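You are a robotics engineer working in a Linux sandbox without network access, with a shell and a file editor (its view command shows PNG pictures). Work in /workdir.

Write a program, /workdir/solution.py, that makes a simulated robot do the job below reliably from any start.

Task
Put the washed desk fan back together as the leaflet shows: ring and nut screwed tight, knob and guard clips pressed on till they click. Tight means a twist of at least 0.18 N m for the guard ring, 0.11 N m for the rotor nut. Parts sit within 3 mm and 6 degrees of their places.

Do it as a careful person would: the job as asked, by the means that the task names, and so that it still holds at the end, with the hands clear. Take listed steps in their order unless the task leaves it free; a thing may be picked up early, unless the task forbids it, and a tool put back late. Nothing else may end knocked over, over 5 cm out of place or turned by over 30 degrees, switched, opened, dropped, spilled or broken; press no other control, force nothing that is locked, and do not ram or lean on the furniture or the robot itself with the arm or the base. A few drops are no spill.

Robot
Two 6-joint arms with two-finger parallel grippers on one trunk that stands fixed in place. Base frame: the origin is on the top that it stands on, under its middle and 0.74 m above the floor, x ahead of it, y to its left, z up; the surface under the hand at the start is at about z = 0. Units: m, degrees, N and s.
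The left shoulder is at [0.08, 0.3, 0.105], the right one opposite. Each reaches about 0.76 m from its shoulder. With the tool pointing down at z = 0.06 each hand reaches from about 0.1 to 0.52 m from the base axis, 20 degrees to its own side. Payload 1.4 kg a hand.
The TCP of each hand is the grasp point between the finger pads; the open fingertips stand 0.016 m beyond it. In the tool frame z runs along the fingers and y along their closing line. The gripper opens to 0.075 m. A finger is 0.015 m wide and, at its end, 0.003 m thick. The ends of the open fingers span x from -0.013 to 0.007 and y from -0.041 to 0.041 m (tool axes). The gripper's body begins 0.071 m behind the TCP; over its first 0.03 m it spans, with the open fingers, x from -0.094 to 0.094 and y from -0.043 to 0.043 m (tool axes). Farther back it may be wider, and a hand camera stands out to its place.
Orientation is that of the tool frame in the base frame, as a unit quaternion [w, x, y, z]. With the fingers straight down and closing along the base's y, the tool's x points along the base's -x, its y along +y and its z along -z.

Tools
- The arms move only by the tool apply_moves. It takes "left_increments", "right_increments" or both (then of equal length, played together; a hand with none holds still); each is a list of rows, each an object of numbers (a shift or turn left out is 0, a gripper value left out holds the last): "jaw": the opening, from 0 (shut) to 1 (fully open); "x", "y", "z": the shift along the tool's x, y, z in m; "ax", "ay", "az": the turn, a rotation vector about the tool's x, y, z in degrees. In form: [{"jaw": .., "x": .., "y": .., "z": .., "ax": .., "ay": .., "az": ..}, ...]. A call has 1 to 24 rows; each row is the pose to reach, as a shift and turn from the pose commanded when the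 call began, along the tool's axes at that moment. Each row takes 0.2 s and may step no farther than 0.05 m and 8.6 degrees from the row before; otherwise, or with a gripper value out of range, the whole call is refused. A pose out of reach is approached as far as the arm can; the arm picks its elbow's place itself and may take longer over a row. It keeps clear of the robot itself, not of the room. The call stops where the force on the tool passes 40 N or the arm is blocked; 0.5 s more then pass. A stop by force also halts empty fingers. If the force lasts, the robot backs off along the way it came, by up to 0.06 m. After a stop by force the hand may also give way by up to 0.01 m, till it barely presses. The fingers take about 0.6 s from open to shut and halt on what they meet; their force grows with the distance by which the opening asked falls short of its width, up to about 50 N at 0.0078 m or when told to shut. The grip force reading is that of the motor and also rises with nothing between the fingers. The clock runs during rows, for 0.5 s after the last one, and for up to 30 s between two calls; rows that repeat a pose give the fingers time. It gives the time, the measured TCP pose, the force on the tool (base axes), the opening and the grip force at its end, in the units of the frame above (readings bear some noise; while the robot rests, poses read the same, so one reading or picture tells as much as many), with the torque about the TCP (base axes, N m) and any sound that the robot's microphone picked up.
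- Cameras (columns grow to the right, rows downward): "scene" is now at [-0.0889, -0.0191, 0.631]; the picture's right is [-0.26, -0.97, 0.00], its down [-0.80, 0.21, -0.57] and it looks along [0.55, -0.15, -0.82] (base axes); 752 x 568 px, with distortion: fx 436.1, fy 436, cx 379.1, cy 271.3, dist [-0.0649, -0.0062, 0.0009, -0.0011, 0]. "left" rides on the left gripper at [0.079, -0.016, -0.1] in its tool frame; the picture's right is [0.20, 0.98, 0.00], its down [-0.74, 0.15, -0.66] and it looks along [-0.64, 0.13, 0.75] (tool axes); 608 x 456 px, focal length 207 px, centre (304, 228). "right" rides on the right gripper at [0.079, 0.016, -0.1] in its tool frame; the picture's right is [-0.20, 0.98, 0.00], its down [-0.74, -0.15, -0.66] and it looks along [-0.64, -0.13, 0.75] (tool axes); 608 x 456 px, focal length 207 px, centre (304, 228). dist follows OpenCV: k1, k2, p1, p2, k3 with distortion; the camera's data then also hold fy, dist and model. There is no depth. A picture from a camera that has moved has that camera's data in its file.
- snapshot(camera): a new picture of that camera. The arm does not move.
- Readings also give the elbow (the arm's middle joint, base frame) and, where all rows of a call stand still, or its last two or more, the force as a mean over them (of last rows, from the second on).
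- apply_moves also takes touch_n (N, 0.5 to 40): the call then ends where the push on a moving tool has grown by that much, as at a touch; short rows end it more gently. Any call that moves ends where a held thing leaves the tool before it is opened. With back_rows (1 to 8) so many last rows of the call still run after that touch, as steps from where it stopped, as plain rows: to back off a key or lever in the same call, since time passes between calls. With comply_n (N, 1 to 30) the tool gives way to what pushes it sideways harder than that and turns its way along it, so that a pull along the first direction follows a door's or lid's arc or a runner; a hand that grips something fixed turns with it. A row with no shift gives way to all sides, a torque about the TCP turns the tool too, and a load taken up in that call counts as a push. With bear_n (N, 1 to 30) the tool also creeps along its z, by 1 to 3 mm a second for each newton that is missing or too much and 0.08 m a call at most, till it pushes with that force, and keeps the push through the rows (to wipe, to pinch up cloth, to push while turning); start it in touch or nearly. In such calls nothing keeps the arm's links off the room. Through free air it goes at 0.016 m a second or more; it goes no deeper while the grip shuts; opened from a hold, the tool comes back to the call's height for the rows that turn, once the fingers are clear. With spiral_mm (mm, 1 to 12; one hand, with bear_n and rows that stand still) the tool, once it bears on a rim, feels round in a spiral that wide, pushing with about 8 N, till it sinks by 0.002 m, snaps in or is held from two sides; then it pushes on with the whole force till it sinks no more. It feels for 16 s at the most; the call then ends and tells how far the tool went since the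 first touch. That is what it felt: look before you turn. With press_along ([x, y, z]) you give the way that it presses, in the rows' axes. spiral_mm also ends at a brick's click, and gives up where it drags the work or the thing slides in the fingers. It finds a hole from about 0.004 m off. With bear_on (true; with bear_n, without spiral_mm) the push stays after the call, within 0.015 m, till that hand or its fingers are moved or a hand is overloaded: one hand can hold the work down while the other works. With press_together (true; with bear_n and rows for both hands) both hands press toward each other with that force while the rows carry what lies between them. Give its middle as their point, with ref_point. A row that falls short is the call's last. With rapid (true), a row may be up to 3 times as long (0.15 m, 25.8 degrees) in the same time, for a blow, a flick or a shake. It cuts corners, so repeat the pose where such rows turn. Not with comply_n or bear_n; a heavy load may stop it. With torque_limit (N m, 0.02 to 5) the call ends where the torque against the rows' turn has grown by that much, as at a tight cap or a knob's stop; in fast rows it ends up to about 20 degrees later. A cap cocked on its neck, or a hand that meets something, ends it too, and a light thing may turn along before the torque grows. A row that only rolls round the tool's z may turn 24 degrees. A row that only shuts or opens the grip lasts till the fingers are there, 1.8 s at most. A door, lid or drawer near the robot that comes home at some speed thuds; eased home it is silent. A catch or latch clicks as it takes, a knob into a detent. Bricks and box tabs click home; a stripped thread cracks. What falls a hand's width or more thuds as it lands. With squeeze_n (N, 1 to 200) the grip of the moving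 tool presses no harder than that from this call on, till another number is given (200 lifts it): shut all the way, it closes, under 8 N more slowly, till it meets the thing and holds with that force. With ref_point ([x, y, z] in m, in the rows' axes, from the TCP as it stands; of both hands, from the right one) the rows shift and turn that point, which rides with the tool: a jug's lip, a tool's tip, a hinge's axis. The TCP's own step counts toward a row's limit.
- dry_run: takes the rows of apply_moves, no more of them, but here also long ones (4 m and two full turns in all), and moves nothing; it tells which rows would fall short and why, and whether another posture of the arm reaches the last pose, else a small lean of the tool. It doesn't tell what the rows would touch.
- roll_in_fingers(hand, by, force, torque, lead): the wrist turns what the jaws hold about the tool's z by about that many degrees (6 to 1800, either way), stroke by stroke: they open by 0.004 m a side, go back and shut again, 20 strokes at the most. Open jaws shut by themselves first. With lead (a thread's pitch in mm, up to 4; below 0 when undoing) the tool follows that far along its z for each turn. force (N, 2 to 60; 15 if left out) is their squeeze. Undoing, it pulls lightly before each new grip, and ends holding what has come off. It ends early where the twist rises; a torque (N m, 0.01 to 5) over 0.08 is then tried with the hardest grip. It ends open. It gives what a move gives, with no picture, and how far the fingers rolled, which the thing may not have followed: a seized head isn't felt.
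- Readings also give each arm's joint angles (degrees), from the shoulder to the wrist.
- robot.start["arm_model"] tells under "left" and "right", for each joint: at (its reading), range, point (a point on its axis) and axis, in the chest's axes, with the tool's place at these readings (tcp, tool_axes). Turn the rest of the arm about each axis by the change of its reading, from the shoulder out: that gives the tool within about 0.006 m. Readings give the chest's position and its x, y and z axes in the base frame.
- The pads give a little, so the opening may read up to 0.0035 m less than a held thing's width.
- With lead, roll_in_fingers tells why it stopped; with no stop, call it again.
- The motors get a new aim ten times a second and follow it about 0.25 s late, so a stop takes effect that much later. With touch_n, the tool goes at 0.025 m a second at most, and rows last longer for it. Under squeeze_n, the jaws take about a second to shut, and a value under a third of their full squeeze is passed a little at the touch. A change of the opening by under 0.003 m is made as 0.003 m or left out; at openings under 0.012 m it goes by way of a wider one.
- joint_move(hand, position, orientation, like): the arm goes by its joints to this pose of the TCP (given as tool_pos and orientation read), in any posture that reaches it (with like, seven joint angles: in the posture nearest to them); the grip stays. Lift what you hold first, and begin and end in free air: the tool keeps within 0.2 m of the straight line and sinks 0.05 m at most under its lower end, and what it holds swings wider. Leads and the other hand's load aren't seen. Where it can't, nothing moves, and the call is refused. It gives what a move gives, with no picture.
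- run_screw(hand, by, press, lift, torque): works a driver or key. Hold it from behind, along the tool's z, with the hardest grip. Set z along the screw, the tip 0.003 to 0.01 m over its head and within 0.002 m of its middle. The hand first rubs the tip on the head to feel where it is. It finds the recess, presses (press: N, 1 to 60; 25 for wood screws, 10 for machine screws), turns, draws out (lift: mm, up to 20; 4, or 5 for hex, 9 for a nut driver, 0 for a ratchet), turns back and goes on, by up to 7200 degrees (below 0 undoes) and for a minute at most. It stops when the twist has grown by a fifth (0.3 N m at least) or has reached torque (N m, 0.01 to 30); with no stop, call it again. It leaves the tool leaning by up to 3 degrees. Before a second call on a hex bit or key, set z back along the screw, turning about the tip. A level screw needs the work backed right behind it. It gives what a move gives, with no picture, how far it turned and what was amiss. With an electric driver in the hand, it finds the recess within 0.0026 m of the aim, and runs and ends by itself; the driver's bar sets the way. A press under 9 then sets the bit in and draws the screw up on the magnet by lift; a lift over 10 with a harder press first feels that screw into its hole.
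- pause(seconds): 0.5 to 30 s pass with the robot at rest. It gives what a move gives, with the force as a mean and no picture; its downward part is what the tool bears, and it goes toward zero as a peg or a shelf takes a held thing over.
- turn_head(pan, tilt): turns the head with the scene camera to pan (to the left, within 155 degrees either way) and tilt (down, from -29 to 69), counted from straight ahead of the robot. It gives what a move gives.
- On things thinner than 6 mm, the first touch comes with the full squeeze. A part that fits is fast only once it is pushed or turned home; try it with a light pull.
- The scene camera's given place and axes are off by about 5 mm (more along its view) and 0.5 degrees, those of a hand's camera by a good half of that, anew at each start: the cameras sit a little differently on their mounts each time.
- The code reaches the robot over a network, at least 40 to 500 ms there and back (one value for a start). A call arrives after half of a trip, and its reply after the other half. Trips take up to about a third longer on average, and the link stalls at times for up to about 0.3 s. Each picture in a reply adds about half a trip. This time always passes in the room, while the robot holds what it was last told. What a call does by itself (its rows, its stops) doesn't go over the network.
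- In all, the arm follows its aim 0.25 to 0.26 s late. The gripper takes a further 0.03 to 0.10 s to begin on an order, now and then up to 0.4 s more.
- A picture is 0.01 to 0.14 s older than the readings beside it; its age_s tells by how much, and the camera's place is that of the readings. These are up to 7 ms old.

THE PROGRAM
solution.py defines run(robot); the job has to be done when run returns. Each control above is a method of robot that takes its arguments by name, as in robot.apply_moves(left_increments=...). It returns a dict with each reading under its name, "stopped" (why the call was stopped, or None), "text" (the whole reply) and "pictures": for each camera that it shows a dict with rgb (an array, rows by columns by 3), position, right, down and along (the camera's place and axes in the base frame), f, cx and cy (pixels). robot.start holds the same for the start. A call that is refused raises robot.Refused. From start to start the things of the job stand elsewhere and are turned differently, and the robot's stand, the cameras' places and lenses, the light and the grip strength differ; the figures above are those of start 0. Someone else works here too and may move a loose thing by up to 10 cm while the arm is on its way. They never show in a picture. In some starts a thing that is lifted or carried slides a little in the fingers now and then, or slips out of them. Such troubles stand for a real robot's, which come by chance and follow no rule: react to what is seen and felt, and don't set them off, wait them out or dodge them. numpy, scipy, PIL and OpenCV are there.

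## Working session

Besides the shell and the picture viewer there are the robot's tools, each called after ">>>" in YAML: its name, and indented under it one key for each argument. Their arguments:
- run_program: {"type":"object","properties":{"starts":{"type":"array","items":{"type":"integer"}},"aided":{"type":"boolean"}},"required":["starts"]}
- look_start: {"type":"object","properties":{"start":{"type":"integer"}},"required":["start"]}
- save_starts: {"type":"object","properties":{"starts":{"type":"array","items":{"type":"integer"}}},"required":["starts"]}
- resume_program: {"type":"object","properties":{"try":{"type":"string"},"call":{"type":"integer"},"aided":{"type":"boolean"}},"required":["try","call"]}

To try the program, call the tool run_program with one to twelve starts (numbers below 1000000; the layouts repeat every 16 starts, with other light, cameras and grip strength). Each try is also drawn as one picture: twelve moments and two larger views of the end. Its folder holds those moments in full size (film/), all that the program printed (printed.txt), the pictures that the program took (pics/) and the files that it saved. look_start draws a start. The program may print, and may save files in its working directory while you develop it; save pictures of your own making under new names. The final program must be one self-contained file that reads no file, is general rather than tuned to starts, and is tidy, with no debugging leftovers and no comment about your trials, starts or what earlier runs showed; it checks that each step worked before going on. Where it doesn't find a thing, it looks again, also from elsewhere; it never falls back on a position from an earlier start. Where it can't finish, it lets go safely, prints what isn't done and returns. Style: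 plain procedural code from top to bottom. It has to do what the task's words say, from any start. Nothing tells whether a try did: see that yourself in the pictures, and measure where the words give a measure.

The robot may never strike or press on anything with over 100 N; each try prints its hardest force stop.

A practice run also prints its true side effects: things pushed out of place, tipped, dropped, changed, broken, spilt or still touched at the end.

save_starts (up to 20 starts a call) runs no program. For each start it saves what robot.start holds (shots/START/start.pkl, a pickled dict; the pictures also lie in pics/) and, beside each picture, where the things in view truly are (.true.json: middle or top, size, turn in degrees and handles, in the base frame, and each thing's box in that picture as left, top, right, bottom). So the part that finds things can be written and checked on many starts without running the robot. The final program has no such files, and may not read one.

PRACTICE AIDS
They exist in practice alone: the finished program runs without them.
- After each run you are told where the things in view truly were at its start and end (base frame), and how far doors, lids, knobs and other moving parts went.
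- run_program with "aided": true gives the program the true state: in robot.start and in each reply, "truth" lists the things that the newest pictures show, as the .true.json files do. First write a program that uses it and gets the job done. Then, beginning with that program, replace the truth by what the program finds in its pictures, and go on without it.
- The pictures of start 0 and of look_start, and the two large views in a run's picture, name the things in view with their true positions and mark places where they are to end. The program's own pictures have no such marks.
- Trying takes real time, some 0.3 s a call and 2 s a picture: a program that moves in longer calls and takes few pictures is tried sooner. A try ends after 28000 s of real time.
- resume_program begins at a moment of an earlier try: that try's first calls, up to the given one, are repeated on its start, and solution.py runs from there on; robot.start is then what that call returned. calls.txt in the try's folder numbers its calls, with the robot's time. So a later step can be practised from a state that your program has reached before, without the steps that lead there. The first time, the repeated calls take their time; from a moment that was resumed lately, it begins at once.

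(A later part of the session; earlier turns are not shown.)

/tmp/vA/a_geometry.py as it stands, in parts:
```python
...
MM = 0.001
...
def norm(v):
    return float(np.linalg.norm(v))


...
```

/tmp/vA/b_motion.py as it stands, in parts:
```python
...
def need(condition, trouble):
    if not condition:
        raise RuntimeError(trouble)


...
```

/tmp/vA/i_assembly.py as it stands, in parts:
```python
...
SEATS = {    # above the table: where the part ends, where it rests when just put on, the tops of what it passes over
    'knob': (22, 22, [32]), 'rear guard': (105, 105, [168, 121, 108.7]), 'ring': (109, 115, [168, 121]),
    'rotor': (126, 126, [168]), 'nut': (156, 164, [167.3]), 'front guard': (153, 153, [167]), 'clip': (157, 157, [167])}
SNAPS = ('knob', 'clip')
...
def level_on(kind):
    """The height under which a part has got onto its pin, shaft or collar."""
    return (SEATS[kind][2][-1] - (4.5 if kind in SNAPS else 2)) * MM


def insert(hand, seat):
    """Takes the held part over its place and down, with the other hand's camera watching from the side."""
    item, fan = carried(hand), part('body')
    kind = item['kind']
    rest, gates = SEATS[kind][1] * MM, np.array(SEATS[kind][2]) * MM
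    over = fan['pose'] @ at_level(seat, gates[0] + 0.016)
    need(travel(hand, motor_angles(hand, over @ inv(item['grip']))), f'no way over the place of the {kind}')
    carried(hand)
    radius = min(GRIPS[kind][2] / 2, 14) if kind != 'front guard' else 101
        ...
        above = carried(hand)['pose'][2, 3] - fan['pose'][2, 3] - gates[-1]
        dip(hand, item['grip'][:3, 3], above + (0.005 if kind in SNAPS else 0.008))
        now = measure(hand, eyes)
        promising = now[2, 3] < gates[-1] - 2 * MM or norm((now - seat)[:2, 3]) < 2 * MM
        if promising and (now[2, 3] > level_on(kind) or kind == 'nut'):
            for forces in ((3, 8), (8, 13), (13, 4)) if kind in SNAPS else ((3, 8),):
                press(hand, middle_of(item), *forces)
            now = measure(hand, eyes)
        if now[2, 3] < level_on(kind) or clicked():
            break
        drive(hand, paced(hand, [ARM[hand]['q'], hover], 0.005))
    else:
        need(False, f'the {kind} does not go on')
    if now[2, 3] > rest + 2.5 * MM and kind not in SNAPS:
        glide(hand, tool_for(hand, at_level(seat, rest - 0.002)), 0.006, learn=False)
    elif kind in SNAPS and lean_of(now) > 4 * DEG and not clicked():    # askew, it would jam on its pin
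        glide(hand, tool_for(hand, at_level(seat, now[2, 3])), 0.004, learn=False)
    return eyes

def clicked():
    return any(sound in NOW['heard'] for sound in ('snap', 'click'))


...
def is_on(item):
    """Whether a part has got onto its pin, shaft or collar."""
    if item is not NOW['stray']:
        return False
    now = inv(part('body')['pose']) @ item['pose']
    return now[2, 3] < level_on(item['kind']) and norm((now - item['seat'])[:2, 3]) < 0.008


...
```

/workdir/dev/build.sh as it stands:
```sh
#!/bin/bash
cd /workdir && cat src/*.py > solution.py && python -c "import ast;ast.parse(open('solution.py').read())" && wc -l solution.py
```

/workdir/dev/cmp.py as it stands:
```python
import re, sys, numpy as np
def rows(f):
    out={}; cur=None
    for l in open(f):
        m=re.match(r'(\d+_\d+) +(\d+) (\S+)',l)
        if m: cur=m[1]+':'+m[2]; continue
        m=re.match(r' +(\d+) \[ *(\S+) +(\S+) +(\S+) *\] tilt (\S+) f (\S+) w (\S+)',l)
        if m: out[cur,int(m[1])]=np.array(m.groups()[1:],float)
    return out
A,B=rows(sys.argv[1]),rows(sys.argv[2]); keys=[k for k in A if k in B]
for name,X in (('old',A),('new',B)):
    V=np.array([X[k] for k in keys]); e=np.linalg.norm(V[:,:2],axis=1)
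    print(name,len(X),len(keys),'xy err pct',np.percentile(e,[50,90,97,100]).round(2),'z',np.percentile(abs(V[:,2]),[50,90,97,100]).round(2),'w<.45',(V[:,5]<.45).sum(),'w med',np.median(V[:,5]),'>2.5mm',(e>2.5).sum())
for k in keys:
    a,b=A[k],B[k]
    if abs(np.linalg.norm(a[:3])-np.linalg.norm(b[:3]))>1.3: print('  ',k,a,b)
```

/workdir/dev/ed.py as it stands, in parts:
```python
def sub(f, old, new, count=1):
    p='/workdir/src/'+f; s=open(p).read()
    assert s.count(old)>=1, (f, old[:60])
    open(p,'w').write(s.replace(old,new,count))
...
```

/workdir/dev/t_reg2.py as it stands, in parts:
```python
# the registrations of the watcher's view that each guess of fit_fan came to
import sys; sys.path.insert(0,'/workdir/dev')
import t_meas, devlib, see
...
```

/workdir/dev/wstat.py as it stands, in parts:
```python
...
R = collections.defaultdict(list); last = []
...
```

View /workdir/v/a.png

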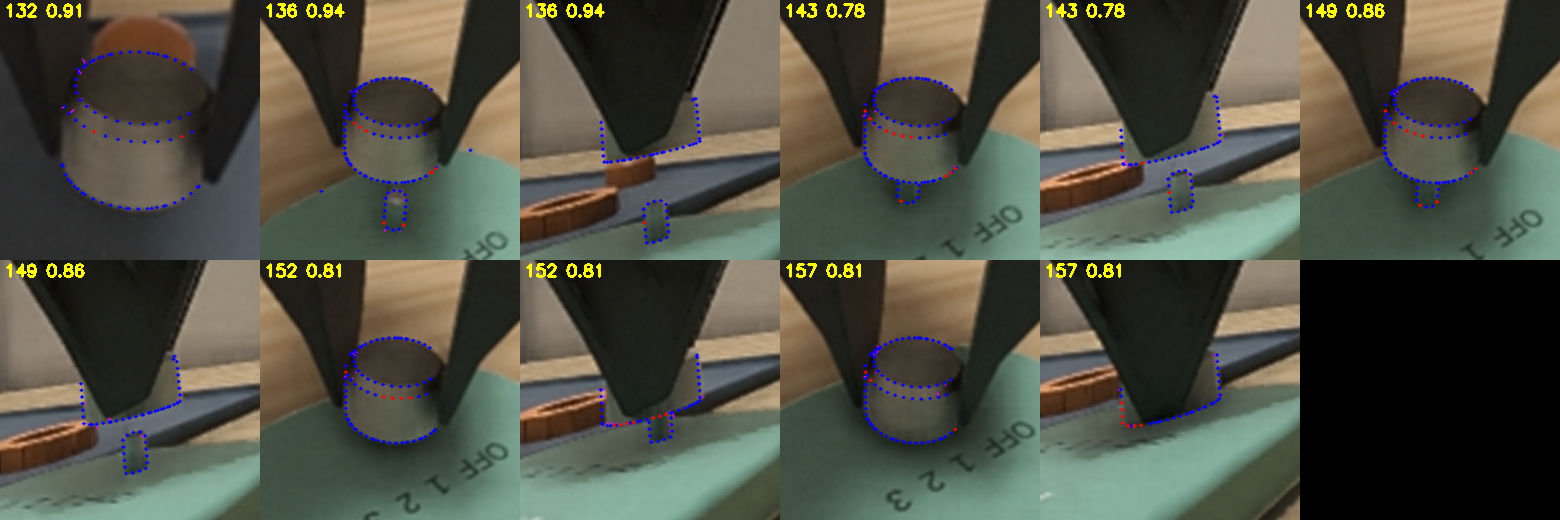

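```bash
cd /workdir && cp /tmp/vA/h_handling.py src/h_handling.py && R="058_237 058_265 058_271 058_281 058_282 058_283 058_285 058_287 059_288 059_289 059_290 059_291 059_292 059_293 059_294 064_296 053_224 053_230"; (OMP_NUM_THREADS=1 FAN_SRC=/workdir/src_064 V=1 nohup python3 dev/t_meas.py rear,ring,nut,front,clip,rotor $R > /tmp/old2.txt 2>&1 &  OMP_NUM_THREADS=1 FAN_SRC=/tmp/vA V=1 nohup python3 dev/t_meas.py rear,ring,nut,front,clip,rotor $R > /tmp/new2.txt 2>&1 &) ; cat src/g_survey.py
```

```text
# ------------------------------------------------------------------ survey
# A part is found where dots inside it show its colours and dots round it show table or tray.

TRAY_FLOOR = 0.005
WOOD = np.float32([0.19, -0.31, 5.])    # the table's tone: log red and log blue over green, and log green
TONES = dict(wood=(0, 0), tray=(-0.23, 0.35), green=(-0.39, 0.17), orange=(0.24, -0.15), cream=(-0.125, 0.19),
             cloth=(0, 0.6))    # beyond the wood's
CELL = 0.003
GRID = np.stack(np.meshgrid(np.arange(0.08, 0.62, CELL), np.arange(-0.78, 0.78, CELL), [0.], indexing='ij'), -1)[:, :, 0]
TABLE = GRID.reshape(-1, 3)
BALL = np.array([(x, y, z) for x in (-1, 0, 1) for y in (-1, 0, 1) for z in (-1, 0, 1) if x or y or z], float)
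BALL /= np.linalg.norm(BALL, axis=1)[:, None]


def dots(radius, z, count=8, angles=None):
    angles = np.arange(count) * 360 / count if angles is None else np.add.outer([0, 90, 180, 270], angles).ravel()
    return at_height(np.c_[np.cos(angles * DEG), np.sin(angles * DEG)] * radius, z)


def base_dots(inset, z):
    outline = base_outline(inset)
    corner = outline[(outline @ circle(1, count=12).T).argmax(0)]
    return at_height(np.vstack([corner, (corner + np.roll(corner, 1, 0)) / 2]), z)


LOOKS = {
    'body': [('green', dots(28, 18)), ('green', base_dots(8, 18)), ('green', dots(30, 100)), ('floor', base_dots(-14, 10))],
    'front guard': [('green', dots(16, 46)), ('cream', dots(88, 4, 20)), ('cream', dots(107, 3, angles=[43, 47])),
                    ('floor', dots(102, 3, angles=[0, 25, 65]))],
    'rear guard': [('cream', dots(88, 45, 16)), ('cream', np.vstack([dots(22, 3, 4), dots(31, 3, angles=[45])])),
                   ('cream', dots(101, 46, angles=[43, 47])),
                   ('floor', np.vstack([dots(102, 45, angles=[0, 25, 65]), dots(7, 2, 4)]))],
    'rotor': [('green', dots(12, 28)), ('green', np.vstack([dots(60, 8, angles=[-10, 10, 30]), dots(35, 10, angles=[5])])),
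              ('floor', np.vstack([dots(64, 8, angles=[55]), dots(90, 8, 12)]))],
    'ring': [('orange', dots(17.5, 9, 10)), ('floor', dots(32, 6, 12))],
    'nut': [('orange', np.vstack([dots(10, 12), dots(3, 12, 3)])), ('floor', dots(26, 10, 12))],
    'knob': [('cream', np.vstack([dots(8.5, 14), dots(3, 14, 3)])), ('floor', dots(23, 8, 12))],
    'clip': [('green', dots(4, 9, 6)), ('floor', dots(16, 7, 10))]}


def read_map(view, image, points):
    """The image's values where these points of the room are seen; nought where they are not."""
    local = apply(inv(view['pose']), np.reshape(points, (-1, 3)))
    pixels = to_pixels(view, local)
    seen = inside(view, pixels) & (local[:, 2] > 0.03)
    columns, rows = np.round(pixels * seen[:, None]).astype(int).T
    return (image[rows, columns].T * seen).T.reshape(np.shape(points)[:-1] + image.shape[2:])


def blank_out(view, hulls):
    """Makes the view's colour maps silent on what the hulls of these sets of points cover."""
    covered = np.zeros(view['rgb'].shape[:2], np.uint8)
    for points in hulls:
        local = apply(inv(view['pose']), points)
        if local[:, 2].max() > 0.02:
            pixels = np.clip(to_pixels(view, np.maximum(local, [-9, -9, 0.02])), -9000, 9000)
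            cv2.fillConvexPoly(covered, cv2.convexHull(np.int32(pixels)), 1)
    covered = cv2.dilate(covered, np.ones((3, 3))) > 0
    for image in view['maps'].values():
        image[covered] = 0


def arm_hulls(view):
    hulls = [apply(place, s['points']) for place, s in blockers(view, [])]
    for hand, (q, _, _) in view['arms'].items():
        tool, points, _ = chain(hand, link_angles(hand, q))
        joints = [points[0] * [1, 1, 0], *points[1:4], points[5], *apply(tool, [(-0.044, 0, -0.115), (0.07, 0, -0.11)])]
        if hand != view['name']:
            hulls += [np.vstack([a + 0.045 * BALL, b + 0.045 * BALL]) for a, b in zip(joints, joints[1:])]
    return hulls


def tones_of(view):
    """The tone of each pixel, and that of the points of the table that are in view."""
    log = np.log(cv2.GaussianBlur(view['rgb'].astype(np.float32), (0, 0), 0.7) + 6)
    tone = np.stack([log[..., 0] - log[..., 1], log[..., 2] - log[..., 1], log[..., 1]], -1)
    table = read_map(view, tone, TABLE[::23])
    return tone, table[table[:, 2] > 0]


def balance_colours(views):
    """Sets each camera's gains so that the wood, the warmest and brightest of what covers the table, has its usual colour."""
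    for name in GAINS:
        own = [view for view in views if view['name'] == name]
        table = np.vstack([tones_of(view)[1] for view in own])
        warmth = table @ [1, -1, 0.3]
        red, blue, _ = WOOD - np.median(table[warmth > np.percentile(warmth, 65)], 0)
        gains = np.exp([1.1 * red, 0, 1.1 * blue])
        GAINS[name] *= gains
        for view in own:
            view['rgb'] = tinted(view['rgb'], gains)


def map_colours(view):
    """Notes in the view how much each pixel looks like each of the tones."""
    tone, table = tones_of(view)
    wood = table[(table[:, 0] > 0.08) & (table[:, 1] < -0.2)]
    tone -= np.median(wood, 0) if len(wood) > 30 else WOOD
    near = np.stack([-((tone[..., :2] - np.float32(t)) ** 2).sum(2) / (2 * 0.06 ** 2) for t in TONES.values()])
    near = np.exp(near - near.max(0))
    total = near.sum(0)
    maps = view['maps'] = {name: image / total for name, image in zip(TONES, near)}
    bright = np.clip((tone[..., 2] + 0.1) / 0.2, 0, 1)
    maps['cream'], maps['tray'] = (maps['cream'] + maps['tray']) * bright, maps['tray'] * (1 - bright)
    maps['floor'] = maps['wood'] + maps['tray']
    blank_out(view, arm_hulls(view))


def claim(views, item):
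    form = item['shape']
    hulls = [s['points'] for s in form['solids']] + [np.vstack([form['edges'][:, 0], form['wires'][:, 0]])]
    for view in views:
        blank_out(view, [apply(item['pose'], points) for points in hulls])


def likeness(views, groups, places, yaw=0.):
    """How well the dots agree with the views, for a part at each of these places: from -1 to 1."""
    total, weight = 0., 0.3
    for view in views:
        maps, votes = view['maps'], []
        for colour, points in groups:
            against = maps[groups[0][0] if colour == 'floor' else 'floor']
            votes.append(read_map(view, maps[colour] - against, places[:, None] + points @ rot(UP * yaw).T))
        heard = np.min([np.abs(v).mean(1) for v in votes], 0)
        total, weight = total + heard * np.mean([v.mean(1) for v in votes], 0), weight + heard
    return total / weight


def spot_part(views, kind):
    """The likeliest pose of a part of this kind on the table, and how likely it is."""
    groups, folds = LOOKS[kind], SHAPES[kind]['folds']
    places = TABLE + UP * (0. if kind == 'body' else 0.003)
    shows = sum(read_map(v, cv2.blur(v['maps'][groups[0][0]], (3, 3)), places + groups[0][1][0]) for v in views)
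    places = places[(shows > 0.15) & (places[:, 0] < (0.52 if folds else 0.57))]
    if not len(places):
        return np.eye(4), 0.
    if folds:
        places = places[np.argsort(-likeness(views, groups[:2], places))[:1500 if kind == 'body' else 400]]
    yaws = np.arange(0, 360 / folds, 6 if folds == 4 else 10) * DEG if folds else [0.]
    merits = np.array([likeness(views, groups, places, yaw) for yaw in yaws])
    for mistaken in (place for other, place in NOW['mistaken'] if other == kind):
        merits[:, np.linalg.norm(places[:, :2] - mistaken[:2], axis=1) < 0.025] *= 0.7
    turn, best = np.unravel_index(merits.argmax(), merits.shape)
    return upright(places[best] * [1, 1, 0], yaws[turn]), float(merits.max())


def map_floor(views):
    """Notes for each cell of the table how deep it lies within bare wood, a tray or cloth."""
    votes = np.stack([sum(read_map(v, v['maps'][tone], GRID + UP * 0.004) for v in views) for tone in ('wood', 'tray', 'cloth')])
    votes = ndimage.uniform_filter(votes, (1, 5, 5))
    nearest = ndimage.distance_transform_edt(votes.max(0) < 0.4, return_distances=False, return_indices=True)
    label = votes.argmax(0)[tuple(nearest)]
    cloth, trays = ndimage.binary_opening(label == 2, iterations=4), np.zeros(label.shape, np.uint8)
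    patches, count = ndimage.label(ndimage.binary_opening(label == 1, np.ones((25, 25))))
    for k in range(1, count + 1):
        box = cv2.minAreaRect(np.int32(np.argwhere(patches == k)[:, ::-1]))
        cv2.fillConvexPoly(trays, np.int32(np.round(cv2.boxPoints(box))), 1)
    for tone, area in (('tray', trays > 0), ('cloth', cloth), ('wood', ~cloth & (trays == 0))):
        FLOOR[tone] = CELL * ndimage.distance_transform_edt(area)
    cells = GRID[::8, ::8][FLOOR['cloth'][::8, ::8] > 0.015]
    FLOOR['heaps'] = np.c_[cells[:, :2], np.full(len(cells), 0.015), np.minimum(0.14, 2 * depth_in('cloth', cells))]


def depth_in(tone, points):
    cells = np.round((np.asarray(points)[..., :2] - GRID[0, 0, :2]) / CELL).astype(int)
    cells = np.clip(cells, 0, np.array(GRID.shape[:2]) - 1)
    return FLOOR[tone][cells[..., 0], cells[..., 1]]


def floor_height(point):
    return TRAY_FLOOR if depth_in('tray', point) > 0 else 0.


def map_rims(views, item):
    """Notes as posts where a tray's rim passes this part, from close views of it."""
    steps = np.arange(-0.075, 0.075, MM)
    cells = np.stack(np.meshgrid(steps, steps, [0.], indexing='ij'), -1)[:, :, 0] + item['pose'][:3, 3] * [1, 1, 0]
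    for view in views:
        map_colours(view)
    claim(views, item)
    tray, wood = (np.array([[read_map(v, v['maps'][tone], cells + UP * z) for z in (0.002, RIM - 0.002)] for v in views])
                  for tone in ('tray', 'wood'))
    area = (tray.min(1).sum(0) > 0.5 + 2 * wood.max(1).sum(0)) & (depth_in('wood', cells) < 0.012)
    points = cells[ndimage.binary_opening(area, np.ones((7, 7)))][:, :2]
    FLOOR['rims'] = np.zeros((0, 4))
    if len(points):
        sides = ConvexHull(points).equations
        beyond = (cells[..., :2] @ sides[:, :2].T + sides[:, 2]).max(-1)
        near = np.linalg.norm(cells - item['pose'][:3, 3], axis=-1) < 0.05
        rim = cells[(np.abs(beyond - 2.2 * MM) < 0.5 * MM) & near & (depth_in('tray', cells) < 0.018)]
        level = np.clip(underside(item, item['pose']) - floor_height(item['pose'][:3, 3]), 0, 3 * MM)
        FLOOR['rims'] = np.c_[rim[:, :2], np.full(len(rim), 2.5 * MM), np.full(len(rim), RIM + level)]


def find_parts(views, least):
    """Finds the loose parts in these views, and the body unless its place is sure; maps the floor round them."""
    for view in views:
        map_colours(view)
    found = [t for t in WORLD if t['kind'] == 'body' and t['fits'] > 0.3]
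    for kind in LOOKS:
        if kind == 'body' and found:
            claim(views, found[0])
            continue
        for _ in range(missing(kind)):
            place, merit = spot_part(views, kind)
            if merit < (0.25 if SHAPES[kind]['folds'] else least):
                break
            found.append(dict(thing(kind, place), merit=merit, shape=fan_shape() if kind == 'body' else SHAPES[kind]))
            claim(views, found[-1])
    map_floor(views)
    for view in views:
        del view['maps']
    for item in found:
        item['pose'][2, 3] = floor_height(item['pose'][:3, 3]) * (item['kind'] != 'body')
    WORLD[:] = found
    x, y, radius, _ = posts_of(found).T
    FLOOR['back'] = max(FLOOR['back'], min(0.56, (x + radius).max() + 0.015))
    for hand, sign in zip(HANDS, (1, -1)):
        FLOOR['side'][hand] = max(FLOOR['side'][hand], (sign * y + radius).max() + 0.13)


def look_round(angles, pans):
    """Views of the table from the hands, at these bearings outward, and from the head."""
    views = []
    for hand, sign in zip(HANDS, (DEG, -DEG)):
        for angle in angles:
            q = posture(hand, around(hand, angle * sign, 0.2, 0.24), angle * sign, 0.2)
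            if roomy(hand, q) and travel(hand, q):
                views.append(look(hand))
        park(hand)
    for pan in pans:
        call('turn_head', pan=pan, tilt=58)
        views.append(look('scene'))
    return views


def seeing(views, item):
    """The views that show this thing, the sharpest first."""
    centre = raised(item['pose'], 0.03)[:3, 3]
    views = [v for v in views if inside(v, project(v, centre), 30) and apply(inv(v['pose']), centre)[2] > 0.05]
    return sorted(views, key=lambda v: norm(centre - v['pose'][:3, 3]) / v['f'][0])


def survey():
    """Finds all parts; where one is not plain to see, it looks from more places."""
    views, fan = look_round((-20, 15, 45), (0,)), part('body')
    if fan and (FITTED or fan['fits']):
        fit_fan(seeing(views, fan)[:3], [STEADY] * 3)
    find_parts(views, 0.6)
    if len(WORLD) + len(FITTED) < 11:
        views += look_round((-45, 0, 30, 70), (35, -35))
        find_parts(views, 0.35)
    if FITTED and part('body') and not part('body')['fits']:
        fit_fan(seeing(views, part('body'))[:3], [STEADY] * 3)
```

```bash
cd /workdir && cat >> dev/wstat.py <<'EOF'
for k, rows in R.items(): print(k, 'lowest z', sorted((r['z'], r['run']) for r in rows)[:5])
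EOF
python3 dev/wstat.py | tail -7; sed -n 1,151p src/d_shapes.py
```

```text
knob lowest z [(16.4, '064_start290'), (19.8, '053_start230'), (20.8, '059_start289'), (21.4, '049_start187'), (21.4, '058_start271')]
rear guard lowest z [(105.0, '053_start238'), (105.3, '047_start160'), (105.3, '058_start281'), (105.4, '045_start170'), (105.4, '048_start165')]
ring lowest z [(113.8, '048_start165'), (114.0, '045_start167'), (114.1, '061_start301'), (114.2, '059_start293'), (114.3, '053_start224')]
rotor lowest z [(156.4, '059_start293'), (157.0, '045_start157'), (157.9, '053_start224'), (158.5, '059_start265'), (158.8, '047_start172')]
nut lowest z [(163.3, '058_start237'), (163.4, '058_start237'), (163.5, '048_start166'), (163.5, '053_start237'), (163.6, '048_start166')]
front guard lowest z [(147.4, '053_start238'), (149.9, '059_start289'), (150.9, '053_start239'), (153.7, '059_start291'), (154.3, '047_start161')]
clip lowest z [(155.3, '045_start170'), (155.7, '049_start183'), (156.0, '045_start157'), (156.2, '053_start227'), (156.3, '047_start161')]


# ------------------------------------------------------------------ shapes
# A shape is made of convex solids, sharp edges and wires. Its origin is the middle of its
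# underside; the body's lies under the motor, with x toward the knob. Sizes are given in mm.

def circle(radius, centre=(0, 0), count=0):
    angles = np.linspace(0, 2 * math.pi, count or int(np.clip(3 * radius, 24, 128)), endpoint=False)
    return np.c_[np.cos(angles), np.sin(angles)] * radius + centre


def square(half, count=12):
    side = np.c_[np.full(count, half), np.linspace(-half, half, count + 2)[1:-1]]
    return np.vstack([side @ rot(UP * k * math.pi / 2)[:2, :2].T for k in range(4)])


def corners(x0, x1, half, yaw=0.):
    return np.array([[x0, -half], [x1, -half], [x1, half], [x0, half]]) @ rot(UP * yaw)[:2, :2].T


def at_height(outline, z):
    return np.c_[outline, np.full(len(outline), z)] * MM


def solid(colour, points):
    planes = ConvexHull(points).equations
    return dict(colour=colour, points=points, planes=planes[np.unique(planes.round(4), axis=0, return_index=True)[1]],
                centre=points.mean(0), radius=np.linalg.norm(points - points.mean(0), axis=1).max())


def slab(colour, outline, z0, z1):
    return solid(colour, np.vstack([at_height(outline, z0), at_height(outline, z1)]))


def lathe(colour, profile, centre=(0, 0)):
    count = len(circle(max(r for r, _ in profile)))
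    return solid(colour, np.vstack([at_height(circle(r, centre, count), z) for r, z in profile]))


def edge(outline, z, side=1, face=1):
    """Where a level face (up 1, down -1) meets a wall (outer 1, inner -1): points, tangents and both normals."""
    points = at_height(outline, z)
    ahead, behind = np.roll(points, -1, 0) - points, points - np.roll(points, 1, 0)
    straight = np.abs(np.linalg.norm(ahead, axis=1) - np.linalg.norm(behind, axis=1)) < 1e-6
    along = (ahead + behind) / np.linalg.norm(ahead + behind, axis=1)[:, None]
    return np.stack([points, along, side * np.cross(along, UP), np.tile(face * UP, (len(points), 1))], 1)[straight]


def washer(outer, inner):
    """The edges of a round underside with a hole in it."""
    return [edge(circle(outer), 0, 1, -1), edge(circle(inner), 0, -1, -1)]


def hoop(radius, z):
    return edge(circle(radius), z)[:, :2]


def spokes(inner, outer, count):
    """Thirty-two wires between two (radius, height) places."""
    profile = np.linspace(inner, outer, count) * MM
    points = np.c_[profile[:, 0], np.zeros(count), profile[:, 1]]
    one = np.stack([points, np.tile((points[-1] - points[0]) / norm(points[-1] - points[0]), (count, 1))], 1)
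    return np.vstack([one @ rot(UP * (k + 0.5) * math.pi / 16).T for k in range(32)])


def shape(solids, edges, posts, wires=(), folds=0):
    """Posts: x, y, radius and top of what to keep clear of. Folds: in how many turns it looks the same; 0 for any."""
    return dict(solids=solids, edges=np.vstack(edges), posts=np.array(posts, float) * MM,
                wires=np.vstack([np.zeros((0, 2, 3)), *wires]), folds=folds)


def plain(form, within=0.):
    """The shape as a mere obstacle, but for what lies within this distance of its axis."""
    solids = [s if norm(s['centre'][:2]) < within else dict(s, colour=None) for s in form['solids']]
    return dict(form, solids=solids, edges=form['edges'][:None if within else 0], wires=form['wires'][:0])


def joined(form, part, place):
    """A shape with another one added at this place."""
    moved = lambda rows: np.concatenate([apply(place, rows[:, :1]), rows[:, 1:] @ place[:3, :3].T], 1)
    tops = apply(place, part['posts'][:, [0, 1, 3]])
    return dict(solids=form['solids'] + [solid(s['colour'], apply(place, s['points'])) for s in part['solids']],
                edges=np.vstack([form['edges'], moved(part['edges'])]), wires=np.vstack([form['wires'], moved(part['wires'])]),
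                posts=np.vstack([form['posts'], np.c_[tops[:, :2], part['posts'][:, 2], tops[:, 2]]]), folds=1)


def base_outline(inset):
    return np.vstack([circle(r - inset, (x, s * y), 48) for s in (1, -1) for x, y, r in ((104.3, 20, 33.5), (-33.7, 34, 36.6))])


def blade(yaw):
    face = np.array([(16, -6.6, 4.7), (34, -18.4, 4.4), (46, -22.7, 4.5), (59.3, -19.4, 4.7), (72.7, -3, 4), (71.2, 18, 10.4),
                    (62, 39, 18), (50, 43.2, 18), (40.7, 40.5, 19.4), (32, 30, 19.3), (16, 4.4, 18.2)]) * MM
    return solid('green', np.vstack([face, face - UP * 1.5 * MM]) @ rot(UP * yaw).T)


def rim(z0, z1):
    return [slab(None, corners(85.3, 89.6, 17, k * math.pi / 8), z0 + 0.5, z1 - 0.5) for k in range(16)]


KNOB_PIN = np.array([112.5, 0.])
LUGS = [math.pi / 4 + k * math.pi / 2 for k in range(4)]
PINS = [101 * np.array([math.cos(a), math.sin(a)]) for a in LUGS]
SHAPES = {
    'body': shape(
        [solid('green', np.vstack([at_height(base_outline(i), z) for i, z in ((0, 4), (0, 16), (1.2, 18.8), (4, 20))])),
         lathe('green', [(23, 37), (33.6, 49), (36, 59), (36, 105)]),
         *[slab(None, corners(-13, 13, 5) + (0, y), 20, 82) for y in (-45, 45)],
         *[slab(None, corners(-12, 12, 12) + (0, y), 57, 82) for y in (-46, 46)],
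         slab('cream', corners(-15, 15, 15), 105, 108.7), lathe('cream', [(13, 108.7), (13, 119.3), (12, 121)]),
         lathe('steel', [(6.3, 121), (6.3, 126.2)]), lathe('steel', [(3.9, 126.2), (3.9, 166.6), (2.7, 168)]),
         lathe('steel', [(3, 20), (3, 30), (1.6, 31.3)], KNOB_PIN)],
        [edge(circle(36), 105), edge(square(15), 108.7), edge(circle(6.3), 126.2)],
        [(-34, 34, 38, 20), (-34, -34, 38, 20), (20, 0, 68, 20), (60, 0, 61, 20), (104, 20, 35, 20), (104, -20, 35, 20),
         (0, 0, 37, 105), (0, 46, 17, 82), (0, -46, 17, 82), (0, 0, 21, 109), (0, 0, 13, 121), (0, 0, 6, 168),
         (*KNOB_PIN, 3, 31)], folds=1),
    'knob': shape([lathe('cream', [(13.1, 0), (13.1, 14.1), (11, 16)])],
                  [edge(circle(13.1), 14.1), edge(circle(11), 16), *washer(13.1, 3.2)], [(0, 0, 13, 16)]),
    'rear guard': shape(
        [part for a, pin in zip(LUGS, PINS) for part in
         (slab('cream', corners(89, 109, 7.8, a), 43, 48), lathe('cream', [(3, 48), (3, 60.6), (1.6, 62)], pin),
          slab(None, corners(15.7, 27.5, 27.5, a - math.pi / 4), 0.3, 3.7))] + rim(42, 48),
        [edge(square(28, 16), 4), edge(square(15.2), 4, -1), edge(square(15.2), 0, -1, -1),
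         edge(circle(91), 48), edge(circle(84.5), 48, -1), edge(circle(91), 42, 1, -1), edge(circle(84.5), 42, -1, -1)],
        [(0, 0, 85, 4), *[(*p, 12, 15) for p in circle(70, count=24)], *[(*p, 5, 48) for p in circle(86.5, count=48)],
         *[(*pin, 9, 48) for pin in PINS], *[(*pin, 3, 62) for pin in PINS]],
        [spokes((42, 5.9), (77, 13.7), 6), spokes((81, 16), (84.4, 35), 4), hoop(81, 12.5)], folds=4),
    'ring': shape([lathe('orange', [(21.7, 0), (21.7, 12)])], [edge(circle(21.8), 12), edge(circle(13.1), 12, -1)],
                  [(0, 0, 22, 12)]),
    'rotor': shape([lathe('green', [(18, 0), (18, 30)]), *[blade(k * math.pi / 2) for k in range(4)]],
                   [edge(circle(18), 30), edge(circle(4.1), 30, -1)], [(0, 0, 76, 21), (0, 0, 18, 30)], folds=4),
    'nut': shape([lathe('orange', [(14, 0), (14, 14), (12.1, 17), (7.7, 19), (3, 20)])], washer(14, 4.2), [(0, 0, 14, 20)]),
    'front guard': shape(
        [lathe('green', [(22, 33), (22, 46), (20.3, 48)]), *[lathe(None, [(8.6, 0), (8.6, 4)], pin) for pin in PINS]]
        + rim(0, 6),
        [edge(circle(22), 46), edge(circle(91), 6), edge(circle(84.5), 6, -1), edge(circle(91), 0, 1, -1),
         *[edge(circle(r, pin), 4, side) for pin in PINS for r, side in ((8.7, 1), (3.2, -1))]],
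        [(0, 0, 91, 7), (0, 0, 82, 25), (0, 0, 55, 30), (0, 0, 40, 33), (0, 0, 22, 48), *[(*pin, 9, 4) for pin in PINS]],
        [spokes((32, 31.3), (77, 23.9), 7), spokes((87.5, 11), (82.8, 18), 2), hoop(80, 23.8)], folds=4),
    'clip': shape([lathe('green', [(7.1, 0), (7.1, 13.5), (5, 15)])], [edge(circle(7.1), 13.5), edge(circle(5.4), 15), *washer(7.1, 3.2)],
                  [(0, 0, 7.5, 15)]),
}
DOME = lathe(None, [(84, 0), (84, 10), (78.5, 22), (30, 30)])    # fills the front guard, whose wires blur what lies behind


def gripper_solids(opening):
    """The fingers and the palm in the tool frame, a little oversize, for what they hide."""
    inner = [(-7, -1, 17.5), (7.5, -1, 17.5), (-46, -1, -26), (-70, -1, -60), (10.5, -1, -68)]
    outer = [(-7, 4.5, 17.5), (7.5, 4.5, 17.5), (-46, 16, -26), (-70, 22, -68), (10.5, 22, -68)]
    finger = np.array(inner + outer) * MM + [0, opening / 2, 0]
    return [solid(None, finger), solid(None, finger * [1, -1, 1]), slab(None, corners(-100, 11, 52), -105, -57)]
```

```bash
cd /workdir && python3 - <<'EOF'
import sys; sys.path.insert(0,'/workdir/dev')
from ed import sub, between
sub('i_assembly.py', '''def insert(hand, seat):''', '''def tipped(item, now):
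    """Whether a knob or clip, at this place in the body's frame, is so low that it must have tipped off its pin."""
    return item['kind'] in SNAPS and now[2, 3] < (SEATS[item['kind']][0] - 4) * MM and not clicked()


def insert(hand, seat):''')
sub('i_assembly.py', '''        if now[2, 3] < level_on(kind) or clicked():
            break
''', '''        need(not tipped(item, now), f'the {kind} has tipped in the fingers')
        if now[2, 3] < level_on(kind) or clicked():
            break
''')
sub('i_assembly.py', '''    return now[2, 3] < level_on(item['kind']) and norm((now - item['seat'])[:2, 3]) < 0.008
''', '''    return now[2, 3] < level_on(item['kind']) and norm((now - item['seat'])[:2, 3]) < 0.008 and not tipped(item, now)
''')
EOF
python3 dev/lint.py | grep -v "unused local"; sed -n '/=====.*mount clip/,$p' runs/064_start296/log.txt | grep -n -E "=====|DEPOSIT|TROUBLE|fish_out|slant|shut|gap|study" | cut -c1-190 | tail -70
```

```text
unused {'blade'}
twice set()
2434 lines; longest 140
87:[958 2020] take right clip f0.93 gap 13.2 grip err [ 0.31 -0.   -0.44] d498
109:[996 2079] ===== mount clip
114:[1012 2114] take right clip f0.86 gap 13.2 grip err [ 0.31 -0.    0.52] d556
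116:[1016 2124] DEPOSIT clip right [ 370.45 -103.09] r 116
117:[1019 2132] TROUBLE left in a cramped place on purpose
120:[1038 2164] fish_out (374.0 -108.0 0.0 | -0.0 0.0 0.0) T(338 79 4 | tilt 87 yaw 105)
121:[1038 2164] slant left -7.8 roll -16 tilt 44 aside -29
122:[1038 2164] slant right 8.3 roll -12 tilt -15 aside -111
123:[1041 2174] study (380.2 -112.8 9.3 | -63.7 -26.3 114.7) f0.76 T(384 -102 -1 | tilt 87 yaw 116) d571
124:[1042 2179] slant left -6.1 roll -16 tilt 44 aside -29
125:[1042 2179] slant right 8.0 roll -12 tilt -15 aside -121
126:[1045 2187] study (374.2 -99.5 9.5 | 66.4 22.9 -70.1) f0.94 T(384 -102 -1 | tilt 87 yaw 116) d581
127:[1050 2198]   shut miss [ 1.22 -0.19 -0.5 ] force [2.8, -0.3, 3.0]
128:[1051 2199]   gap 13.2
133:[1073 2245] take right clip f0.84 gap 13.2 grip err [ 1.03 -0.    0.69] d592
139:[1098 2293] take right clip f0.85 gap 13.0 grip err [-0.02  0.   -0.03] d604
152:[1123 2328] TROUBLE given up on purpose
161:[1181 2448] take right clip f0.71 gap 13.0 grip err [-0.62  0.   -0.48] d657
171:[1192 2463] ===== mount clip
173:[1192 2463] fish_out (338.0 75.0 5.0 | -0.0 0.0 0.0) T(338 79 4 | tilt 87 yaw 105)
174:[1194 2470] slant left 8.3 roll 9 tilt 43 aside -82
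175:[1194 2470] slant right -4.9 roll 10 tilt -31 aside 126
177:[1198 2480] study (328.8 76.7 14.6 | -11.7 78.0 13.6) f0.69 T(338 79 4 | tilt 87 yaw 105) d667
178:[1200 2488] slant left 8.3 roll -22 tilt -0 aside 48
179:[1200 2488] slant right -1.8 roll 10 tilt -31 aside 125
181:[1203 2495] study (334.0 83.2 12.2 | 70.8 19.2 -71.7) f0.82 T(338 79 4 | tilt 87 yaw 105) d677
182:[1208 2505]   shut miss [-1.3  -0.24 -0.84] force [2.8, 1.6, 3.7]
183:[1209 2506]   gap 13.2
188:[1232 2552] take left clip f0.78 gap 13.2 grip err [-0.16 -1.79  0.46] d688
229:[1258 2634] take left clip f0.87 gap 13.0 grip err [ 0.31  0.   -0.42] d700
231:[1262 2651] DEPOSIT clip left [ 162.59 -297.37] r 291
232:[1265 2660] TROUBLE left in a cramped place on purpose
235:[1286 2698] fish_out (140.0 -282.0 0.0 | -0.0 0.0 0.0) T(146 -283 -1 | tilt 87 yaw -172)
236:[1286 2698] slant left 5.7 roll -16 tilt 44 aside 12
237:[1286 2698] slant right -10.0
239:[1290 2712] study (134.7 -294.3 6.4 | -3.6 85.9 -1.4) f0.78 T(146 -283 -1 | tilt 87 yaw -172) d715
240:[1292 2721] slant left 2.8 roll -29 tilt 17 aside 42
241:[1292 2721] slant right -10.0
243:[1296 2733] study (147.6 -282.8 11.0 | 8.9 -80.9 -172.5) f0.90 T(146 -283 -1 | tilt 87 yaw -172) d725
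244:[1301 2743]   shut miss [ 0.37 -3.48 -1.61] force [3.3, -7.0, 4.1]
245:[1302 2745] TROUBLE missed the clip
249:[1344 2822] fish_out (122.0 -351.0 0.0 | -0.0 0.0 0.0) T(210 -96 157 | tilt 0 yaw -118)
250:[1344 2822] slant left -10.0
251:[1344 2822] slant right -10.0
252:[1344 2822] TROUBLE cannot get at the clip
256:[1382 2889] fish_out (122.0 -351.0 0.0 | -0.0 0.0 0.0) T(210 -96 157 | tilt 0 yaw -118)
257:[1382 2889] slant left -10.0
258:[1382 2889] slant right -10.0
259:[1382 2889] TROUBLE cannot get at the clip
263:[1420 2956] fish_out (122.0 -357.0 0.0 | -0.0 0.0 0.0) T(210 -96 157 | tilt 0 yaw -118)
264:[1420 2956] slant left -10.0
265:[1420 2956] slant right -10.0
266:[1420 2956] TROUBLE cannot get at the clip
270:[1457 3021] fish_out (122.0 -354.0 0.0 | -0.0 0.0 0.0) T(210 -96 157 | tilt 0 yaw -118)
271:[1458 3025] slant left -10.0
272:[1458 3025] slant right -10.0
273:[1458 3025] TROUBLE cannot get at the clip
277:[1496 3090] fish_out (122.0 -357.0 0.0 | -0.0 0.0 0.0) T(210 -96 157 | tilt 0 yaw -118)
278:[1496 3090] slant left -10.0
279:[1496 3090] slant right -10.0
280:[1496 3090] TROUBLE cannot get at the clip
284:[1534 3158] fish_out (119.0 -354.0 0.0 | -0.0 0.0 0.0) T(210 -96 157 | tilt 0 yaw -118)
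285:[1534 3158] slant left -10.0
286:[1534 3158] slant right -10.0
287:[1534 3158] TROUBLE cannot get at the clip
291:[1572 3225] fish_out (125.0 -357.0 0.0 | -0.0 0.0 0.0) T(210 -96 157 | tilt 0 yaw -118)
292:[1572 3225] slant left -10.0
293:[1572 3225] slant right -10.0
294:[1572 3225] TROUBLE cannot get at the clip
295:[1572 3225] ===== empty_hands
```

```bash
cd /workdir && grep -n -i -E "start [0-9]|trial|debug|earlier|runs? showed|practice|TODO|open\(|pickle|print\(" src/*.py; sed -n 1,60p src/a_geometry.py; sleep 400; grep -c "err mean" /tmp/old2.txt /tmp/new2.txt; pgrep -f t_meas | wc -l
```

```text
src/j_main.py:94:            print(f'Setback: {trouble}.')
src/j_main.py:108:    print('Not done: ' + ', '.join(f'{step.__name__} {kind}' for step, kind in steps) if steps else 'The fan is put together.')
"""Puts the washed desk fan back together in the order of its leaflet."""
import itertools
import math

import cv2
import numpy as np
from scipy import ndimage, sparse
from scipy.linalg import block_diag
from scipy.sparse.csgraph import connected_components
from scipy.spatial import ConvexHull
from scipy.spatial.transform import Rotation

HANDS = ('left', 'right')
UP = np.array([0., 0., 1.])
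MM = 0.001
DEG = math.pi / 180
FULL_GAP = 0.075
NOW = {}    # the robot, its newest readings and what it has heard
ARM = {}    # per hand: joint model, calibration, command, load
WORLD = []  # the fan's body and its loose parts, where they were last seen
FITTED = []  # the parts that are on the body
FLOOR = dict(heaps=np.zeros((0, 4)), rims=np.zeros((0, 4)), back=0.5, side=dict(left=0.49, right=0.49))    # the table
STAND = dict(pose=np.eye(4), head=np.eye(4))    # the robot's stand on the table; the head camera's mount
GAINS = {name: np.ones(3) for name in (*HANDS, 'scene')}    # per camera: what takes the cast out of its colours


# ---------------------------------------------------------------- geometry
# A pose is a 4 x 4 matrix. Angles are in radians unless a name says otherwise.

def skew(v):
    return np.array([[0, -v[2], v[1]], [v[2], 0, -v[0]], [-v[1], v[0], 0]], float)


def rot(v):
    angle = math.sqrt(v[0] * v[0] + v[1] * v[1] + v[2] * v[2])
    k = skew(v)
    if angle < 1e-9:
        return np.eye(3) + k
    return np.eye(3) + math.sin(angle) / angle * k + (1 - math.cos(angle)) / angle ** 2 * k @ k


def rotvec(r):
    v = np.array([r[2, 1] - r[1, 2], r[0, 2] - r[2, 0], r[1, 0] - r[0, 1]]) / 2
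    sin, cos = math.sqrt(v @ v), (r[0, 0] + r[1, 1] + r[2, 2] - 1) / 2
    if cos < -0.95:
        return Rotation.from_matrix(r).as_rotvec()
    return v if sin < 1e-9 else v * math.atan2(sin, cos) / sin


def pose(position=(0, 0, 0), rotation=None):
    t = np.eye(4)
    t[:3, 3] = position
    if rotation is not None:
        t[:3, :3] = rotation
    return t


def upright(position, yaw=0.):
    return pose(position, rot(UP * yaw))

/tmp/old2.txt:80
/tmp/new2.txt:52
2
```

```bash
cd /workdir && for i in $(seq 57); do pgrep -f t_meas >/dev/null || break; sleep 10; done; grep -c "err mean" /tmp/old2.txt /tmp/new2.txt; pgrep -f t_meas | wc -l
```

```text
/tmp/old2.txt:159
/tmp/new2.txt:119
1
```

```bash
cd /workdir && for i in $(seq 57); do pgrep -f t_meas.py >/dev/null || break; sleep 10; done; grep -c "err mean" /tmp/old2.txt /tmp/new2.txt; pgrep -f t_meas.py | wc -l; python3 dev/cmp.py /tmp/old2.txt /tmp/new2.txt
```

```text
/tmp/old2.txt:159
/tmp/new2.txt:159
0
old 757 757 xy err pct [0.89 2.3  3.49 7.42] z [0.3  0.8  1.53 9.3 ] w<.45 45 w med 0.72 >2.5mm 53
new 757 757 xy err pct [0.86 2.27 3.54 6.94] z [0.3  0.74 1.2  2.8 ] w<.45 32 w med 0.72 >2.5mm 54
   ('058_281:542', 552) [-0.1  -1.   -1.8   0.    0.42  0.51] [-0.2  -0.1  -0.3   0.    0.63  0.61]
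   ('059_290:522', 539) [ 0.9   0.6  -3.4   1.    0.47  0.58] [0.5  0.3  0.5  1.   0.71 0.68]
   ('059_291:581', 598) [-0.4   2.   -9.3  -1.    0.44  0.65] [-0.8   0.7  -0.5   0.    0.63  0.64]
   ('059_291:794', 808) [ 0.6   2.5  -0.4   7.    0.59  0.77] [ 0.4   0.3   0.2  -2.    0.55  0.68]
   ('059_291:794', 811) [ 0.4   1.   -0.2  11.    0.39  0.34] [-0.7   6.9   1.9  -1.    0.57  0.65]
   ('059_292:538', 556) [-0.7   2.9  -7.3   2.    0.44  0.56] [-0.3   1.    0.2   0.    0.65  0.66]
   ('064_296:272', 278) [-3.7  -2.4  -0.8  -1.    0.54  0.43] [ 0.7  -1.1   0.7  -1.    0.56  0.47]
   ('064_296:272', 315) [ 1.5  -1.9   1.6   0.    0.52  0.46] [-0.  -1.2  0.4  0.   0.6  0.7]
   ('064_296:710', 727) [ 1.   -1.3  -4.1  -0.    0.5   0.69] [ 0.1  -0.6  -0.   -0.    0.65  0.6 ]
   ('064_296:958', 985) [5.2  5.3  0.2  7.   0.79 0.34] [ 0.4   0.4   0.1  -0.    0.76  0.42]
   ('064_296:1098', 1123) [ 1.1  -1.3  -2.2  17.    0.68  0.76] [ 0.7  -0.4  -0.8   1.    0.73  0.66]
   ('053_230:557', 572) [-0.7  -0.   -5.9   0.    0.48  0.68] [-0.5  -0.2  -0.4   0.    0.67  0.66]
```

```bash
cd /workdir && rm -rf src_065 && cp -r src src_065 && bash dev/build.sh && cp solution.py solution_065.py && python3 -c "import solution"
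```

```text
2433 solution.py
```

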